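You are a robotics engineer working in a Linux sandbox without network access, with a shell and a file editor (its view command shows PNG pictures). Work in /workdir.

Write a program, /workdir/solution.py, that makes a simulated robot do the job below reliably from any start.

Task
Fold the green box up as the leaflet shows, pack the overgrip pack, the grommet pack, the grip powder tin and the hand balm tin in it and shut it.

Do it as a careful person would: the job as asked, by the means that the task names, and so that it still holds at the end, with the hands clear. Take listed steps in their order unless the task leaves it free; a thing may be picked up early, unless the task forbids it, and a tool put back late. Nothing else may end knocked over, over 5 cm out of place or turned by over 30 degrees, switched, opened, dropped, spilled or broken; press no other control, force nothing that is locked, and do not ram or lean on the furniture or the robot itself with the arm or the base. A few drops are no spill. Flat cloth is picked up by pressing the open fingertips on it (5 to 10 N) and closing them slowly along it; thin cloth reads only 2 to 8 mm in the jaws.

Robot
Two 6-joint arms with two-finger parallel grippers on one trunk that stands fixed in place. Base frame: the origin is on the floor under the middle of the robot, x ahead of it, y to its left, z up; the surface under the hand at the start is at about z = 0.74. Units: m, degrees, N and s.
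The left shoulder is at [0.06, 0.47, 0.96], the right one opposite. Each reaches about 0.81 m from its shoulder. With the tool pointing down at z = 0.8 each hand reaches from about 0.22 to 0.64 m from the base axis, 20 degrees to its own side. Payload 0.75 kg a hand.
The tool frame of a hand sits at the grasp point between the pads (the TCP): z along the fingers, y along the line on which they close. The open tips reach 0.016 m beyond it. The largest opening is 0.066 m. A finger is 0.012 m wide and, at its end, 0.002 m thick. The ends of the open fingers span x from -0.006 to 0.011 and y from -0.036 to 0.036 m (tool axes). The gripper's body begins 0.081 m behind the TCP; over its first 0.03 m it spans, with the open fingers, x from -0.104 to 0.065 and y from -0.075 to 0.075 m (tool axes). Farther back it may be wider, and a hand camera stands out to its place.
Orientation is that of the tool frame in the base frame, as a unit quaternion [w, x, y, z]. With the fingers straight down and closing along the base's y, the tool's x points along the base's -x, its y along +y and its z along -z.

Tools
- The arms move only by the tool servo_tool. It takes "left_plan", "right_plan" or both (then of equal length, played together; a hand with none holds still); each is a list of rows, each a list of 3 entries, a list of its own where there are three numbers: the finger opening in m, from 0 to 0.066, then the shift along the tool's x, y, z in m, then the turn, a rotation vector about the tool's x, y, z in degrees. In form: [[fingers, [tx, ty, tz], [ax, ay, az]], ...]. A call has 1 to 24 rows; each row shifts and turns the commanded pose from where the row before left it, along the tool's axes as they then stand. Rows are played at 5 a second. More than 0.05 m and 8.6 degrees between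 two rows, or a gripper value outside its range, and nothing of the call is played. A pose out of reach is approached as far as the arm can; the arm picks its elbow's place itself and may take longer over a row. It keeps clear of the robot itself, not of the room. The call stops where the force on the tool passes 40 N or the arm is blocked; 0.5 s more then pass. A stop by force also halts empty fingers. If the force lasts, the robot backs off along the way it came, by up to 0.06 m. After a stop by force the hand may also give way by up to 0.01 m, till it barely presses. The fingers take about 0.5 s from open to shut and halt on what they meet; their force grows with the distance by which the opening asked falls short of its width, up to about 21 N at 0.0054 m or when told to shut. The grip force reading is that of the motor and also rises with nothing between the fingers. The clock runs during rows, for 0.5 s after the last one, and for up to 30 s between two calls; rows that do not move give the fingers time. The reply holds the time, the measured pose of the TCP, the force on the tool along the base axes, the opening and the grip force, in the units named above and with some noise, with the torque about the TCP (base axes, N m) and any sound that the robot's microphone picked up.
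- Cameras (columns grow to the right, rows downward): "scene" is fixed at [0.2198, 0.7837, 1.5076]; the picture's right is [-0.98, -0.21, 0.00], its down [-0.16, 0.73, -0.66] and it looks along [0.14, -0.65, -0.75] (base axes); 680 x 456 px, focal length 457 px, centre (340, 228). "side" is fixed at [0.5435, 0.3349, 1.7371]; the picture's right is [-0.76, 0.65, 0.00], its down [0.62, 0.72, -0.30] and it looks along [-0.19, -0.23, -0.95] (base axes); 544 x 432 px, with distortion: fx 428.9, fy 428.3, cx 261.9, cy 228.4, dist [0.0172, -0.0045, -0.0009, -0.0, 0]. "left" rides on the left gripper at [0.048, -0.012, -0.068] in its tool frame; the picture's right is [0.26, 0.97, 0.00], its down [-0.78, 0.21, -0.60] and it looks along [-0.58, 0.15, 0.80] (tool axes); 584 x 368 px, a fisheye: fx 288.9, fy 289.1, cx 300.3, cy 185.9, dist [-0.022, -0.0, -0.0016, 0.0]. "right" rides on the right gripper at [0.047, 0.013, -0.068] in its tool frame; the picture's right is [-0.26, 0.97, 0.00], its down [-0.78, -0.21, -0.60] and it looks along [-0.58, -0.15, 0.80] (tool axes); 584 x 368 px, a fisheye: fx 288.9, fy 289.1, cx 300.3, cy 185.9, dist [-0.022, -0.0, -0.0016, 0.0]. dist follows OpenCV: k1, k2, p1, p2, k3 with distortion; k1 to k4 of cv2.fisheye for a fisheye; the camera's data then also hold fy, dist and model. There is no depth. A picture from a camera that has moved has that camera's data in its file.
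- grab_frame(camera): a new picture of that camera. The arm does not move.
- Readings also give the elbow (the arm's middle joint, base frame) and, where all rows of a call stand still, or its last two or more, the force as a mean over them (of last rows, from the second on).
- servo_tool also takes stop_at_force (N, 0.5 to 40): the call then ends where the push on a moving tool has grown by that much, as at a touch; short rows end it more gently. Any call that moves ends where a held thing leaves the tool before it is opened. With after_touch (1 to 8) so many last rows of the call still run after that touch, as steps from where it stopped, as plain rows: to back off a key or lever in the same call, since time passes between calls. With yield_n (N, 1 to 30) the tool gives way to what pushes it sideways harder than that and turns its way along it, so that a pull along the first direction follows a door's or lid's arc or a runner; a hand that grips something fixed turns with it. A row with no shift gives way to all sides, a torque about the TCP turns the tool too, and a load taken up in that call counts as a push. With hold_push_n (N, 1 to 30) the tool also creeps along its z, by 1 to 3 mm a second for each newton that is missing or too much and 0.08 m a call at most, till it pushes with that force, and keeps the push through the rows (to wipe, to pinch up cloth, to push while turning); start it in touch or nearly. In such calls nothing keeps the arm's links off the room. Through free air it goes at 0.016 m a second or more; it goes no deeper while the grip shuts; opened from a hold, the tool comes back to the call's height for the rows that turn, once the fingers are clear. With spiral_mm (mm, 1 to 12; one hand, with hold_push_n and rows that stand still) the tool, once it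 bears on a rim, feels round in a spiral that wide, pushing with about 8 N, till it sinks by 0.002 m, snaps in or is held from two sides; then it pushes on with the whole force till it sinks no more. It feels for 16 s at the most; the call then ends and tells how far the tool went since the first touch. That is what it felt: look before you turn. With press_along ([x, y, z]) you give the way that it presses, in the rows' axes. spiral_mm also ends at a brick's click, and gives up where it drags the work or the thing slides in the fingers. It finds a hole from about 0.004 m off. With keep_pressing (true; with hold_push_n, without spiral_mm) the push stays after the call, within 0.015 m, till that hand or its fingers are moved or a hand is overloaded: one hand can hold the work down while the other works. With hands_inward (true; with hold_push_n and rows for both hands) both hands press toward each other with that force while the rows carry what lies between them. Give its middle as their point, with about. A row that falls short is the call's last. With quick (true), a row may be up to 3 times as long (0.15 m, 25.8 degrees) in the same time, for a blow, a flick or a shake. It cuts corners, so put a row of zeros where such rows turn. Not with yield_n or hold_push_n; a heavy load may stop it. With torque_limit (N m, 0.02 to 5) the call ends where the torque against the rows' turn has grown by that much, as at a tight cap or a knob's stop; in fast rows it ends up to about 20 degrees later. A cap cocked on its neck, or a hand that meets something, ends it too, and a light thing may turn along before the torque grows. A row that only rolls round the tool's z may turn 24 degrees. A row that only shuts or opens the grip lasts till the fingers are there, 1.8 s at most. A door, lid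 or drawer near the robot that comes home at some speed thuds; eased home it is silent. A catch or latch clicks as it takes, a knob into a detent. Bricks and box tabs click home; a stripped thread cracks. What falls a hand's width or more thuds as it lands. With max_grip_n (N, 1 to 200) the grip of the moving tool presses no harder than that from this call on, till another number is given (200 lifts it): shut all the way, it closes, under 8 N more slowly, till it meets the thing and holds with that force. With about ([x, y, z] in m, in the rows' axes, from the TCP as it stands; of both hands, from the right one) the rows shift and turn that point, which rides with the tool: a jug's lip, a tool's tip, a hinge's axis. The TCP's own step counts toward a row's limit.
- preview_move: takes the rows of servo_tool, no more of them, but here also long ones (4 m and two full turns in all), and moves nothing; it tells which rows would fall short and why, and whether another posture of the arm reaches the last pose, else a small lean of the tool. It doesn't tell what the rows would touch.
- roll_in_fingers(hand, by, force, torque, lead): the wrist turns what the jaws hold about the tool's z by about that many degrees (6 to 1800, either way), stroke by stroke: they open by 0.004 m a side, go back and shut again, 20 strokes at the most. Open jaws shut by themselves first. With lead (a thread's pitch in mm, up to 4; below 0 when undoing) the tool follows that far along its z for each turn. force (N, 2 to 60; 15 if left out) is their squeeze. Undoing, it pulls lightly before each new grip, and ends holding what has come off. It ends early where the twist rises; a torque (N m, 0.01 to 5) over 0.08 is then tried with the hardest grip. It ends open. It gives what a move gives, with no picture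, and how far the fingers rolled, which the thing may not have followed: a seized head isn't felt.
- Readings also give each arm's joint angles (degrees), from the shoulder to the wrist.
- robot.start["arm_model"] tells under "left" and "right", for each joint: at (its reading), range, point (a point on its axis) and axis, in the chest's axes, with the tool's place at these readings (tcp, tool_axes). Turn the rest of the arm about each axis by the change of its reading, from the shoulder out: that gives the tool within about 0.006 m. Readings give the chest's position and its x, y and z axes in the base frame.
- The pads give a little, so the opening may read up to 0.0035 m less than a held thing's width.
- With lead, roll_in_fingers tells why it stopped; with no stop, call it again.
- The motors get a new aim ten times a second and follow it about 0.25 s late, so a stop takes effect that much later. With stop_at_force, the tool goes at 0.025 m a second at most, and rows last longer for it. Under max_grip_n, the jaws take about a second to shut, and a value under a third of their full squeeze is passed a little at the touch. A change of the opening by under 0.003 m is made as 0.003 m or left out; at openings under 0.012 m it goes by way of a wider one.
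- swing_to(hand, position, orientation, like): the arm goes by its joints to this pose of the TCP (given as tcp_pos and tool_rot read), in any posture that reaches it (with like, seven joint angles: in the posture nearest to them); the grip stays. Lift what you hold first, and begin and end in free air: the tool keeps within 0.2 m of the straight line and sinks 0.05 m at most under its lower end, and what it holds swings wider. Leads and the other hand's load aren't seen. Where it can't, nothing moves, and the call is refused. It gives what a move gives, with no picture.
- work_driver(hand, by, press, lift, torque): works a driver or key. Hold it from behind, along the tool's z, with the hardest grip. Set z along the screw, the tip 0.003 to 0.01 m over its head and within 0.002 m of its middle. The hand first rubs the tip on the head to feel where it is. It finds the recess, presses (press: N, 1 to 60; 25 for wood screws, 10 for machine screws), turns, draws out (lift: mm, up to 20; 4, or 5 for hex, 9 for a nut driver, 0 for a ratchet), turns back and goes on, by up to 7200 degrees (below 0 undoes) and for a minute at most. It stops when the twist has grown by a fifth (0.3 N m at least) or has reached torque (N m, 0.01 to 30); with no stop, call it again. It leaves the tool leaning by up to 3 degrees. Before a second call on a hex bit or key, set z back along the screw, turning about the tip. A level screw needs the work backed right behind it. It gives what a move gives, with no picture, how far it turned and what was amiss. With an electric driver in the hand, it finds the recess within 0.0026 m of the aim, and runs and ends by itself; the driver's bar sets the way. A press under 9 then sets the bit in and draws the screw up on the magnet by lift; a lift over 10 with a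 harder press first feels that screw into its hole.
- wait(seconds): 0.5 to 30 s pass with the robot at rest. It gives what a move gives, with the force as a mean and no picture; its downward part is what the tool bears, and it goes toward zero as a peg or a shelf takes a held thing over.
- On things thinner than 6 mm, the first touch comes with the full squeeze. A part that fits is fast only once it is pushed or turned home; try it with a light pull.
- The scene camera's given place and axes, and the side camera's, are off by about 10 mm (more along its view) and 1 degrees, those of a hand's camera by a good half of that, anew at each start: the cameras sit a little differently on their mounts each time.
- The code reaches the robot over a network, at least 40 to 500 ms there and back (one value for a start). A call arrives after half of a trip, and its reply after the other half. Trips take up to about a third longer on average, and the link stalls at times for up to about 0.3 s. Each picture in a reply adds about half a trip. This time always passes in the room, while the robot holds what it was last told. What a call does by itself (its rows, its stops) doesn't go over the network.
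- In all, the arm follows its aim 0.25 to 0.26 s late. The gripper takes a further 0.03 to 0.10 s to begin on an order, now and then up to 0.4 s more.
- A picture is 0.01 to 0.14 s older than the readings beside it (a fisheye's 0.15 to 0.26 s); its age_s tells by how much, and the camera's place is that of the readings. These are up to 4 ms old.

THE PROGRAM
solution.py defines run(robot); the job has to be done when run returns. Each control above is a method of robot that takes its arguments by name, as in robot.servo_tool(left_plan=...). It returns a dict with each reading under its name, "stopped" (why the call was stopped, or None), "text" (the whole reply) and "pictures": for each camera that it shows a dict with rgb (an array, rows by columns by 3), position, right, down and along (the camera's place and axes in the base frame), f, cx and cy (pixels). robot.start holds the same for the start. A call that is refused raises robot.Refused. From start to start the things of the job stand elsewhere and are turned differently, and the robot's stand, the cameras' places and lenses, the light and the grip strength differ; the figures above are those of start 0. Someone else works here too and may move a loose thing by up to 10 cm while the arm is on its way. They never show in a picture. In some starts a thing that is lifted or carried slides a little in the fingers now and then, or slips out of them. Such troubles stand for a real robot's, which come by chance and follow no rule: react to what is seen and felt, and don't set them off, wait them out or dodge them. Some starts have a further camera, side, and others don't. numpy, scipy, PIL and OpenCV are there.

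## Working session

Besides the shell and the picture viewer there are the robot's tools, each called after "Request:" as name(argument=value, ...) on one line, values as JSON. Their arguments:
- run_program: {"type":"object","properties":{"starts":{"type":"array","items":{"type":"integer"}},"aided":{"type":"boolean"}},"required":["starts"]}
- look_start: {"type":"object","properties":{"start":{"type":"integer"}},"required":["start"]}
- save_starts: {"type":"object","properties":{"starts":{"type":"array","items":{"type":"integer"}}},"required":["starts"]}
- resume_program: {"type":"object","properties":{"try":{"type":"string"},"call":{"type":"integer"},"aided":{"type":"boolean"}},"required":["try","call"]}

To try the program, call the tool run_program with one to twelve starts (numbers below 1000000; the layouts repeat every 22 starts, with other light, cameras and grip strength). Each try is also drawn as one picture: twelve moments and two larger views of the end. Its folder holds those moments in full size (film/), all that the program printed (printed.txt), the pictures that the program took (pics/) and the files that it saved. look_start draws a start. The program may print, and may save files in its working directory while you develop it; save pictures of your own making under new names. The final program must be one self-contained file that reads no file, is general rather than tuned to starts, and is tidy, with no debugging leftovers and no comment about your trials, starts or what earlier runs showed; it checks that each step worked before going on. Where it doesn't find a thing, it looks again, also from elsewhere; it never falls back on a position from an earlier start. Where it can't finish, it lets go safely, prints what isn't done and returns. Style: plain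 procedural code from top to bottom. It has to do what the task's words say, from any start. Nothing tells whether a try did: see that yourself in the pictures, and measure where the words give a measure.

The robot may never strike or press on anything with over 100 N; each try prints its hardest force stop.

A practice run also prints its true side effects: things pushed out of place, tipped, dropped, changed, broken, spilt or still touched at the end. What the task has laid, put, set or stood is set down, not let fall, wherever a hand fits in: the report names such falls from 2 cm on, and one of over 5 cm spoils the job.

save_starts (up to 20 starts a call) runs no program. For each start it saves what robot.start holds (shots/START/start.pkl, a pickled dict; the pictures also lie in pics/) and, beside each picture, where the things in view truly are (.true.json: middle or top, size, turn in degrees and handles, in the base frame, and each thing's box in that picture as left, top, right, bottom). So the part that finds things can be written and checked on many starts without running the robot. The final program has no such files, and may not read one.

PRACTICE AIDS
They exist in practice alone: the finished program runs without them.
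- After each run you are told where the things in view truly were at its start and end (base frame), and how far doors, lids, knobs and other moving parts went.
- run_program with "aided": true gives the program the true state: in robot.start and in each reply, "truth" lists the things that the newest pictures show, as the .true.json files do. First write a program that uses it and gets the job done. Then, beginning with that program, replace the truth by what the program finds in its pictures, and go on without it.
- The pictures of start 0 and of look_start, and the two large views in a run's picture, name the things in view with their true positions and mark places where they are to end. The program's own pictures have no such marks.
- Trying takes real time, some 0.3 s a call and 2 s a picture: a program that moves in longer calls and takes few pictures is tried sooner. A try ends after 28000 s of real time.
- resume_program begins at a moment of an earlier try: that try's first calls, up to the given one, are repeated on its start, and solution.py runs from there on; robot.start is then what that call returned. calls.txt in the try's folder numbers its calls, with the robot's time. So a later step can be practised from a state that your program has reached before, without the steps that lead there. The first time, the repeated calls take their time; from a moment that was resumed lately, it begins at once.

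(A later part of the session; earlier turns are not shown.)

```bash
cd /workdir && ls && wc -l src/* && cat mk && cat summ && cat lg
```

```text
__pycache__
bak
dev
ed.py
flt
last
layouts.pkl
lg
lk
lsim.py
mk
mont.py
off.py
out
par
pics
plot.py
poses1.pkl
replay.py
runs
shots
solution.py
src
st
start0
summ
summ.py
t1.py
t10.py
t11.py
t12.py
t13.py
t14.py
t15.py
t16.py
t17.py
t18.py
t19.py
t2.py
t20.py
t21.py
t22.py
t23.py
t24.py
t25.py
t26.py
t27.py
t28.py
t29.py
t3.py
t30.py
t4.py
t5.py
t6.py
t7.py
t8.py
t9.py
tr.py
v
   86 src/a_geom.py
  216 src/b_arm.py
  102 src/c_box.py
  319 src/d_see.py
  176 src/e_util.py
  258 src/f_fold.py
  132 src/g_lock.py
  100 src/h_pack.py
  106 src/i_shut.py
   26 src/j_main.py
 1521 total
#!/bin/bash
# mk [run state step] ; UNTIL=step
cat src/*.py dev/dbg.py dev/main.py $EXTRA > solution.py
if [ -n "$1" ]; then echo "FROM=('$1','$2','$3')"; else echo "FROM=None"; fi >> solution.py
echo "UNTIL='$UNTIL'; run=quiet(run)" >> solution.py
python -m py_compile solution.py
#!/bin/bash
# summ runno : setbacks, stops and the end of each start's log
for d in runs/$1_*; do echo "== ${d#runs/}"; grep -E "SETBACK|REACH|Error|Setback:" $d/out.txt | sed -E 's/\(the readings.*//; s/the force on the tool passed its limit at//; s/stopped in //' | cut -c1-90; grep -E "press [0-9]+" $d/out.txt | tail -n1 | sed -E 's/miss [-0-9,]+//g; s/ +/ /g'; grep -E "guided" $d/out.txt | cut -d'|' -f1; grep '^\[' $d/out.txt | tail -n1 | sed -E 's/ [0-9]+\/[0-9]+//g; s/\.[0-9]{2}//g' | cut -c1-130; done
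#!/bin/bash
# lg run from to : compact log
awk -v a=${2:-0} -v b=${3:-99999} '{n=substr($1,2)+0} /^\[/ && n>=a && n<=b || /^REACH/' runs/$1/out.txt | sed -E 's/ [0-9]+\/[0-9]+//g; s/ +/ /g; s/\(the readings.*//; s/ :/:/' | tr '\n' ' '; echo
```

```bash
cd /workdir && ./summ 057 2>&1 | cut -c1-260 | head -120
```

```text
== 057_start18
[163] SETBACK row 3 (left hand):  40 N 
[448] press 30: T=89 I=91 |r g0/25 F 1,0,24 |l g10/0 F -7,4,2 ['click, click']
[774] guided: Lid=78 Fl=105 
[789] look 443 346 271 253 191 196 193 58 73 err 2,5,0 T~79(89) I~100(91) RW~92(97): RS=90  
== 057_start20
[392] press 30: T=90 I=90 B=-1 |r g0/16 F -0,4,22 |l g10/0 F -8,5,3 ['click, click']
[751] guided: Lid=78 Fl=103 y=102 yaw=-10 
[766] look 376 306 246 215 153 141 155 74 60 err 1,3,0 T~79(89) I~100(90): RS=90  
== 057_start21
[400] press 30: T=82 I=98 LS=89 RS=89 |r g0/25 F -1,2,20 |l g9/2 F 9,-7,2 ['click, click']
[748] guided: Lid=78 Fl=103 y=103 
[763] look 454 399 297 228 143 133 147 65 89 err -2,-1,1 :   
== 057_start22
[383] SETBACK row 7 (left hand):  45 N 
[441] SETBACK the inner wall is not down:   
REACH ['out of reach, approached as far as the arm can: row 16 (row 16: the arm would meet
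[469] SETBACK the inner wall is not down:   
[516] SETBACK row 11 (left hand):  40 N 
[543] SETBACK row 10 (left hand):  40 N 
    raise RuntimeError("the front wall does not lock")
RuntimeError: the front wall does not lock
[557] look 0 err -1,-1,0 T~-0(10) I~91(83) LFE~88(96): F=56 I=83 RS=83 RFE=96  
== 057_start27
[150] SETBACK row 8 (left hand):  40 N 
[433] press 19: F=90 T=82 I=98 x=367 y=202 |r g0/25 F 0,1,17 |l g9/2 F 0,0,3 ['click, click']
[825] guided: Lid=83 Fl=99 
[840] look 288 251 180 164 104 53 99 -14 24 err 8,-4,0 Lid~90(95): RS=90  
== 057_start29
[159] SETBACK row 4 (left hand):  40 N 
[172] SETBACK row 3 (left hand):  40 N 
[759] SETBACK the grommet pack is not in the hand:   
[488] press 19: T=82 I=98 x=361 y=199 |r g0/26 F -0,-3,17 |l g9/3 F -7,7,4 ['click, click']
[888] guided: Lid=81 Fl=108 
[903] look 374 311 236 198 159 162 171 21 52 err 8,0,-0 :   
== 057_start30
[137] SETBACK row 8 (left hand):  40 N 
[491] SETBACK row 9 (left hand):  40 N 
[428] press 19: T=84 I=97 RS=89 x=365 y=198 |r g0/22 F 0,2,16 |l g9/2 F -11,9,2 ['click, click']
[777] guided: Lid=78 Fl=104 
[792] look 459 382 299 281 187 183 170 93 81 err 9,3,3 T~77(84):   
== 057_start31
[467] press 19: F=90 T=85 I=95 RS=89 RBE=86 x=368 y=199 |r g0/23 F -2,-12,17 |l g10/1 F 1,-1,3 ['click, click']
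[846] guided: Lid=80 Fl=98 y=112 
[861] look 320 247 128 90 68 62 66 -13 27 err 5,-2,-0 T~78(85) I~100(94):   
== 057_start32
[147] SETBACK row 19 (left hand):  40 N 
[455] press 30: T=92 I=89 B=-1 |r g0/24 F 2,6,24 |l g9/2 F 2,-2,0 ['click, click']
[847] guided: Lid=79 Fl=108 
[862] look 412 360 235 187 112 105 130 64 72 err 1,-1,-0 T~77(91) I~100(88): RS=90  
== 057_start34
[435] press 30: T=87 I=93 |r g0/25 F -0,3,24 |l g10/0 F -4,4,-1 ['click, click']
[1069] guided: Lid=77 Fl=105 y=108 
[1084] look 352 319 211 169 142 116 116 24 57 err 2,-3,-0 T~77(87) I~100(92): RS=90  
== 057_start35
[596] SETBACK the overgrip pack is not in the hand:   
[640] SETBACK the grommet pack is not in the hand:   
[651] SETBACK the grommet pack is not in the hand:   
[662] SETBACK the grommet pack is not in the hand:   
[673] SETBACK the grommet pack is not in the hand:   
[684] SETBACK the grommet pack is not in the hand:   
[695] SETBACK the grommet pack is not in the hand:   
[706] SETBACK the grommet pack is not in the hand:   
[717] SETBACK the grommet pack is not in the hand:   
[728] SETBACK the grommet pack is not in the hand:   
[739] SETBACK the grommet pack is not in the hand:   
[750] SETBACK the grommet pack is not in the hand:   
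[761] SETBACK the grommet pack is not in the hand:   
[772] SETBACK the grommet pack is not in the hand:   
[783] SETBACK the grommet pack is not in the hand:   
    raise RuntimeError(f"the {name} does not go in")
RuntimeError: the grommet pack does not go in
[400] press 30: T=80 I=100 |r g0/17 F 2,7,25 |l g10/0 F -6,5,2 ['click, click']
[783] SETBACK the grommet pack is not in the hand:   
== 057_start41
[398] press 30: T=82 I=98 |r g0/20 F 0,-2,25 |l g9/2 F -0,1,3 ['click, click']
[746] guided: B=88 Lid=80 Fl=104 y=108 
[761] look 358 292 233 221 124 116 120 54 104 err 6,-0,1 : Lid=95 Fl=85 RS=90  
```

```bash
cd /workdir && cat src/a_geom.py src/b_arm.py src/c_box.py
```

```text
import re
from contextlib import contextmanager, suppress

import cv2
import numpy as np
from scipy.ndimage import gaussian_filter1d

X, Y, Z = np.eye(3)
TABLE = 0.74
HANDS = ("left", "right")
OPEN = 0.066
DOWN = np.diag([-1.0, 1.0, -1.0])

# What the program knows at the moment: readings, commands and estimates.
S = {}


# ---------------------------------------------------------------- geometry

def turn(vector):
    """Rotation matrix of a rotation vector in degrees."""
    return cv2.Rodrigues(np.radians(np.asarray(vector, float)))[0]


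def turn_of(R):
    """Rotation vector, in degrees, of a rotation matrix."""
    skew = np.array([R[2, 1] - R[1, 2], R[0, 2] - R[2, 0], R[1, 0] - R[0, 1]]) / 2
    if np.trace(R) > 2.999999:
        return np.degrees(skew)
    return np.degrees(cv2.Rodrigues(R)[0].ravel())


def unit(v):
    v = np.asarray(v, float)
    return v / (np.linalg.norm(v, axis=-1, keepdims=True) + 1e-12)


def sin(angle):
    return np.sin(np.radians(angle))


def cos(angle):
    return np.cos(np.radians(angle))


def atan(y, x):
    return np.degrees(np.arctan2(y, x))


def wrap(angle, period=360.0):
    return (angle + period / 2) % period - period / 2


def given_pose(pic):
    """The camera's place and axes as the picture states them."""
    u, _, vt = np.linalg.svd(np.array([pic["right"], pic["down"], pic["along"]], float).T)
    return np.array(pic["position"], float), u @ vt


def project(pic, pose, points):
    """Pixels at which a camera at this pose sees the points."""
    x, y, z = np.moveaxis((np.asarray(points) - pose[0]) @ pose[1], -1, 0)
    k = pic.get("dist")
    if pic.get("model") == "fisheye":
        r = np.hypot(x, y) + 1e-12
        t = np.arctan2(r, z)
        t2 = np.minimum(t, 1.5) ** 2
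        scale = t * (1 + t2 * (k[0] + t2 * (k[1] + t2 * (k[2] + t2 * k[3])))) / r
        u, v = x * scale, y * scale
    else:
        u, v = x / np.maximum(z, 1e-4), y / np.maximum(z, 1e-4)
        if k is not None:
            r2 = np.minimum(u * u + v * v, 2.0)
            scale = 1 + r2 * (k[0] + r2 * (k[1] + r2 * k[4]))
            du = 2 * k[2] * u * v + k[3] * (r2 + 2 * u * u)
            dv = 2 * k[3] * u * v + k[2] * (r2 + 2 * v * v)
            u, v = u * scale + du * (r2 < 2), v * scale + dv * (r2 < 2)
    return np.stack([pic["cx"] + pic["f"] * u, pic["cy"] + pic.get("fy", pic["f"]) * v], -1)


def sample(image, pixels):
    """The image's values at a grid of pixel positions; black outside it."""
    at = np.clip(pixels, -9, 9999).astype(np.float32)
    return cv2.remap(image, at[..., 0], at[..., 1], cv2.INTER_LINEAR)


# ---------------------------------------------------------------- the arms

SHOULDER = {"left": np.array([0.06, 0.47, 0.96]), "right": np.array([0.06, -0.47, 0.96])}
UPPER, FORE, WRIST, CRANK = 0.3058, 0.300, 0.1997, 11.22
TIP = np.array([0.004, 0.0, 0.0153])          # middle of the shut fingers' end, tool axes
STICK = np.array([0.17, 0.28, 0.42, 0.1, 0.155, 0.165])    # degrees a joint trails by friction
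RUB = np.array([0.0, 0.092, 0.0, 0.0, 0.0, 0.0])           # and more, per N m of weight
SAG = np.array([0.0, 0.16, 0.089, 0.67, 0.36, 0.0])        # degrees per N m of weight
GIVE = np.array([0.37, 0.24, 0.19, 0.5, 0.43, 1.5])         # degrees per N m of push


class Setback(RuntimeError):
    """A step went wrong in a way that another attempt may mend."""


def joint_frames(q):
    """Elbow and wrist (from the shoulder), the joints' axes, and the tool's axes."""
    waist = turn(Z * q[0])
    fore = waist @ turn(Y * (q[1] + q[2]))
    roll = fore @ turn(Z * q[3])
    R = roll @ turn(Y * q[4]) @ turn(Z * q[5])
    elbow = waist @ [sin(q[1] + CRANK), 0, cos(q[1] + CRANK)] * UPPER
    axes = np.array([Z, waist[:, 1], waist[:, 1], fore[:, 2], roll[:, 1], R[:, 2]])
    return elbow, elbow + fore[:, 2] * FORE, axes, R


def forward(hand, q):
    _, wrist, _, R = joint_frames(q)
    return SHOULDER[hand] + wrist + R[:, 2] * WRIST, R


def inverse(hand, p, R):
    """Joint angles for a tool pose; beyond reach the elbow's angle runs out of its range."""
    wrist = p - WRIST * R[:, 2] - SHOULDER[hand]
    span = np.linalg.norm(wrist)
    d = min(span, UPPER + FORE - 1e-4)
    heading, slope = atan(wrist[1], wrist[0]), atan(np.hypot(*wrist[:2]), wrist[2])
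    a = np.degrees(np.arccos((UPPER ** 2 + d * d - FORE ** 2) / (2 * UPPER * d)))
    b = np.degrees(np.arccos((FORE ** 2 + d * d - UPPER ** 2) / (2 * FORE * d)))
    W = (turn(Z * heading) @ turn(Y * (slope + b))).T @ R
    return np.array([heading, slope - a - CRANK, a + b + CRANK - 1000 * (span - d),
                     atan(W[1, 2], W[0, 2]), atan(np.hypot(*W[:2, 2]), W[2, 2]), atan(W[2, 1], -W[2, 0])])


def jacobian(q):
    """Tool shift (m) and turn (degrees) for one degree of each joint."""
    elbow, wrist, axes, R = joint_frames(q)
    levers = wrist + R[:, 2] * WRIST - np.array([0 * Z, 0 * Z, elbow, wrist, wrist, wrist])
    return np.vstack([np.radians(np.cross(axes, levers).T), axes.T])


def weight_on(q):
    """Rough torque of the arm's own weight on each joint."""
    elbow, wrist, axes, R = joint_frames(q)
    hand = 0.85 * R @ [-0.01, 0, 0.085]
    fore = hand + 1.27 * (wrist - elbow)
    whole = fore + 2.13 * elbow
    return (np.cross([whole, whole, fore, hand, hand, hand], -9.81 * Z) * axes).sum(1)


def true_pose(hand, q, x=None):
    """Where the tool really is at these joint readings, by the calibration."""
    c = (S["x"] if x is None else x)[PART[hand]]
    p, R = forward(hand, q + c[:6] + c[6:12] * weight_on(q))
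    stand = turn(c[15:18])
    return SHOULDER[hand] + stand @ (p - SHOULDER[hand]) + c[12:15], stand @ R


def joints_for(hand, p, R):
    """The joint readings at which the tool really is at this pose."""
    c = S["x"][PART[hand]]
    stand = turn(c[15:18])
    q = inverse(hand, SHOULDER[hand] + stand.T @ (p - c[12:15] - SHOULDER[hand]), stand.T @ R)
    return q - c[:6] - c[6:12] * weight_on(q)


def room(hand, aim):
    """Degrees by which an aim stays inside the comfortable range of the joints."""
    tip, axes, _, push = aim
    q = joints_for(hand, tip - axes @ TIP, axes)
    q = q + GIVE * np.degrees(jacobian(q)[:3].T @ push)
    return min(68 - q[1], q[2] - 23, 170 - q[2], q[4] - 8, 121 - q[4], 110 - abs(q[3]), 168 - abs(q[5]))


def take_readings(reply):
    S["reply"] = reply
    S["clicks"] = S.get("clicks", 0) + "".join(re.findall(r"heard:.*", reply["text"])).count("click")
    for hand, side in zip(HANDS, (-1, 1)):
        q = np.delete(reply[hand + "_joint angles"], 2) * np.array([side, 1, 1, side, 1, side])
        J = jacobian(q)[:3] * 400
        miss = (reply[hand + "_tcp_pos"] - forward(hand, q)[0]) * 400
        S[hand]["q"] = q + np.linalg.solve(J.T @ J + np.eye(6), J.T @ miss)
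        S[hand]["opening"] = reply[hand + "_opening"]


def tip_pose(hand):
    """Measured place of the fingers' end, and the tool's axes."""
    p, R = true_pose(hand, S[hand]["q"])
    return p + R @ TIP, R


def restart_command(hand, rise, doubt):
    """Take the measured pose, raised a little, as the commanded one."""
    arm = S[hand]
    p, R = forward(hand, arm["q"])
    arm["command"] = (p + rise * Z, R)
    arm["doubt"] = np.diag([doubt] * 3 + [100 * doubt] * 3) ** 2
    arm["aim"] = (*tip_pose(hand), arm["aim"][2] if "aim" in arm else OPEN, np.zeros(3))
    arm["aim_q"] = arm["q"]
    arm["lead"] = np.zeros(6)


def trim_command(hand):
    """Learn from a free move where the commanded pose really stands."""
    arm = S[hand]
    J = jacobian(arm["q"])
    noise = J @ np.diag([0.05, 0.08, 0.08, 0.1, 0.1, 0.1]) ** 2 @ J.T + np.diag([7e-4] * 3 + [0.2] * 3) ** 2
    doubt = arm["doubt"] + np.diag([2e-4] * 3 + [0.02] * 3) ** 2
    (p, R), (p0, R0) = forward(hand, arm["q"]), forward(hand, arm["aim_q"])
    miss = np.r_[p - p0, turn_of(R @ R0.T)]
    noise *= max(1.0, miss @ np.linalg.solve(doubt + noise, miss) / 12)
    gain = doubt @ np.linalg.inv(doubt + noise)
    shift = gain @ miss
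    arm["doubt"] = doubt - gain @ doubt
    arm["command"] = (arm["command"][0] + shift[:3], turn(shift[3:]) @ arm["command"][1])


def swing(hand, tip, axes):
    """Swing an arm through free air to a pose, after which its command is known exactly."""
    p = np.asarray(tip) - axes @ TIP
    spin = turn_of(axes)
    half = np.linalg.norm(spin) / 2
    take_readings(S["robot"].swing_to(hand=hand, position=p.tolist(), orientation=[cos(half), *unit(spin) * sin(half)]))
    restart_command(hand, 0.0, 0.0005)
    S[hand]["command"] = (p, turn(spin))


def between(a, b, t):
    """The aim (tip, axes, opening, push) a part t of the way from a to b."""
    return (a[0] + t * (b[0] - a[0]), a[1] @ turn(t * turn_of(a[1].T @ b[1])),
            a[2] + t * (b[2] - a[2]), a[3] + t * (b[3] - a[3]))


def row_for(hand, aim):
    """The servo row that takes the hand to an aim, ahead of friction, sag and the wanted push."""
    arm = S[hand]
    tip, axes, opening, push = aim
    q = joints_for(hand, tip - axes @ TIP, axes)
    torque = np.degrees(jacobian(q)[:3].T @ push)
    growth = np.degrees(jacobian(q)[:3].T @ (push - arm["aim"][3]))
    arm["lead"] = np.clip(arm["lead"] + (q - arm["aim_q"] + 0.2 * GIVE * growth) / 0.08, -1, 1)
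    weight = weight_on(q) + [0, 1.2, 0, 0, 0, 0]
    friction = STICK + RUB * np.maximum(0, weight - 0.8 * torque)
    p, R = forward(hand, q + friction * arm["lead"] - SAG * weight + GIVE * torque)
    p0, R0 = arm["command"]
    shift, spin = R0.T @ (p - p0), turn_of(R0.T @ R)
    shift /= max(1.0, np.linalg.norm(shift) / 0.049)
    spin /= max(1.0, np.linalg.norm(spin) / 8.5)
    arm["doubt"] = arm["doubt"] + np.linalg.norm(shift) * np.diag([0.004] * 3 + [0.3] * 3) ** 2
    arm.update(command=(p0 + R0 @ shift, R0 @ turn(spin)), aim=aim, aim_q=q)
    return [float(np.clip(opening, 0, OPEN)), shift.tolist(), spin.tolist()]


def play(tracks, free=True, **options):
    """Take the hands through their aims, one a row."""
    for hand, track in tracks.items():
        if min(room(hand, aim) for aim in track) < -3:
            tell_reach(hand, track)
            raise Setback(f"the {hand} hand does not reach")
    first, count = 0, max(map(len, tracks.values()))
    while first < count:
        rows = range(first, min(count, first + 24))
        plans = {hand + "_plan": [row_for(hand, track[min(i, len(track) - 1)]) for i in rows]
                 for hand, track in tracks.items()}
        take_readings(S["robot"].servo_tool(**plans, **options))
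        shortfalls = re.findall(r"short by ([\d.]+) m and ([\d.]+)", S["reply"]["text"])
        short = max((float(way) + float(degrees) / 500 for way, degrees in shortfalls), default=0)
        stopped = S["reply"]["stopped"] or "a pose is out of reach" * (short > 0.012)
        for hand in tracks:
            S[hand]["doubt"] = S[hand]["doubt"] + np.diag([short] * 3 + [500 * short] * 3) ** 2
        first += 24
        if "out of reach" in S["reply"]["text"]: say('REACH', re.findall("out of reach.*", S["reply"]["text"]))
        if stopped:
            parted = re.search(r"row (\d+).*held thing", stopped)
            for hand in tracks:
                restart_command(hand, 0.006 if parted else 0.0, 0.006)
            tell('STOP')
            if not parted:
                raise Setback(stopped)
            first = rows[0] + int(parted[1])
        if any(S[hand]["opening"] < S[hand].get("load", 0) - 0.008 for hand in tracks):
            raise Setback("the load has slipped out")
    if free:
        for hand in tracks:
            trim_command(hand)


def track_through(hand, aims, step):
    """Rows' aims along straight lines through the given ones; what an aim leaves out stays."""
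    last, track = S[hand]["aim"], []
    for aim in aims:
        aim = tuple(old if new is None else np.asarray(new, float)
                    for old, new in zip(last, (*aim, None, None, None)))
        count = int(max(np.linalg.norm(aim[0] - last[0]) / step,
                        np.linalg.norm(turn_of(last[1].T @ aim[1])) / 7)) + 1
        track += [between(last, aim, (i + 1) / count) for i in range(count)]
        last = aim
    return track


def move(hand, *aims, step=0.025, free=True, **options):
    """Move one hand through aims: (tip, axes, opening, push)."""
    track = track_through(hand, aims, step)
    play({hand: track + track[-1:]}, free, **options)


# ---------------------------------------------------------------- the box

# The flat blank in mm: x across it, y from the front wall to the lid, the floor's middle at 0.
# A panel: its parent, a point on its crease, the crease's axis, and its outline (anticlockwise).
def both_sides(half):
    return half + [(-x, y) for x, y in half[::-1]]


def mirrored(outline, sx, sy):
    return [(sx * x, sy * y) for x, y in outline[::sx * sy]]


SIDE = [(86.5, -73.3), (139.7, -73.3), (139.7, 73.3), (86.5, 73.3)]
EAR = [(137.8, 73.3), (137.8, 113), (128.3, 133.2), (89.5, 133.2), (89.5, 73.3)]
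WING = [(82.5, 135.7), (94, 139.6), (104.4, 148.6), (112.9, 159.4), (120.3, 171.8), (127.2, 186),
        (127.2, 249), (82.5, 266.2)]
PANELS = {
    "floor": (None, (0, 0), Z, both_sides([(86.5, -76.5), (86.5, 76.5)])),
    "front wall": ("floor", (0, -76.5), -X, both_sides([(86, -129.5), (86, -76.5)])),
    "wall top": ("front wall", (0, -129.5), -X, both_sides([(83.7, -136.3), (83.7, -129.5)])),
    "inner wall": ("wall top", (0, -136.3), -X, both_sides([(81, -188.3), (83.7, -136.3)])),
    "back wall": ("floor", (0, 76.5), X, both_sides([(86, 76.5), (86, 129.4)])),
    "lid": ("back wall", (0, 129.4), X, both_sides([(82.5, 129.4), (82.5, 272.5)])),
    "lid flap": ("lid", (0, 272.5), X, both_sides([(77.4, 272.5), (65.7, 317.6)])),
}
for flank, sx in (("left", -1), ("right", 1)):
    PANELS[flank + " side"] = ("floor", (86.5 * sx, 0), -sx * Y, mirrored(SIDE, sx, 1))
    PANELS[flank + " front ear"] = (flank + " side", (0, -73.3), -X, mirrored(EAR, sx, -1))
    PANELS[flank + " back ear"] = (flank + " side", (0, 73.3), X, mirrored(EAR, sx, 1))
    PANELS[flank + " lid wing"] = ("lid", (82.5 * sx, 0), -sx * Y, mirrored(WING, sx, 1))
CREASES = list(PANELS)[1:]
CARD = 0.003
FLANK = {-1: "left", 1: "right"}
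LOCKED = {"front wall": 90, "wall top": 79, "inner wall": 100, "left side": 89, "right side": 89,
          "left front ear": 90, "right front ear": 90}
SHUT = {"back wall": 88, "lid": 94, "lid flap": 85, "left lid wing": 92, "right lid wing": 92,
        "left back ear": 90, "right back ear": 90}

# The loose things' sizes and the goods' places in the box, in mm; the hue, its spread and the least saturation.
SIZE = {"overgrip pack": (56, 40, 21), "grommet pack": (47, 35, 20), "grip powder tin": (44, 44, 20),
        "hand balm tin": (40, 40, 20), "board": (150, 240, 8)}
SLOT = {"overgrip pack": (-30, 30), "grommet pack": (30, 28), "grip powder tin": (-30, -27), "hand balm tin": (30, -25)}
TINT = {"overgrip pack": (260, 26, 0.3), "grommet pack": (208, 17, 0.3), "grip powder tin": (54, 13, 0.55)}

# The estimate S["x"], with covariance S["P"]: the box's x, y and heading, its creases' angles, for
# each arm its joints' offsets and give, its stand and its camera's mount, and the fixed cameras.
PART = {"box": slice(0, 3), "creases": slice(3, 17), "left": slice(17, 41), "right": slice(41, 65),
        "scene": slice(65, 71), "side": slice(71, 77), "jitter": slice(77, 83)}
INDEX = {name: 3 + i for i, name in enumerate(CREASES)}
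ARM_DOUBT = ([1.5] * 6 + [1e-4, 0.04, 0.08, 0.3, 0.3, 1e-4] + [0.004] * 3 + [0.4] * 3
             + [0.005] * 3 + [0.4] * 3)
CAMERA_DOUBT = [0.012] * 3 + [1.0] * 3
JITTER = [0.0005] * 3 + [0.1] * 3


def box_axes():
    return turn(Z * S["x"][2])


def at(x, y, z):
    """Base-frame place of a point given in mm in the box's axes, z from the table."""
    return np.r_[S["x"][:2], TABLE] + box_axes() @ [x, y, z] / 1000


def in_box(point):
    return (np.asarray(point) - at(0, 0, 0)) @ box_axes() * 1000


def angle(crease):
    return S["x"][INDEX[crease]]


def locked(crease):
    return crease in LOCKED and angle("wall top") > 60


def panel_frames(x):
    """For each panel the (origin, axes) that take points of the flat blank to the base frame."""
    frames = {"floor": (np.array([x[0], x[1], TABLE + CARD / 2]), turn(Z * x[2]))}
    for name in CREASES:
        parent, point, axis, _ = PANELS[name]
        origin, R = frames[parent]
        pivot = np.r_[point, 0] / 1000
        folded = R @ turn(axis * x[INDEX[name]])
        frames[name] = (origin + R @ pivot - folded @ pivot, folded)
    return frames


def loosen(index, doubt):
    """Admit that parts of the estimate may have changed a little."""
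    index = np.arange(len(S["x"]))[index]
    S["P"][index, index] += np.square(doubt)


def forget(index, doubt, value=None):
    """Begin anew with parts of the estimate."""
    S["P"][index], S["P"][:, index] = 0, 0
    loosen(index, doubt)
    if value is not None:
        S["x"][index] = value
```

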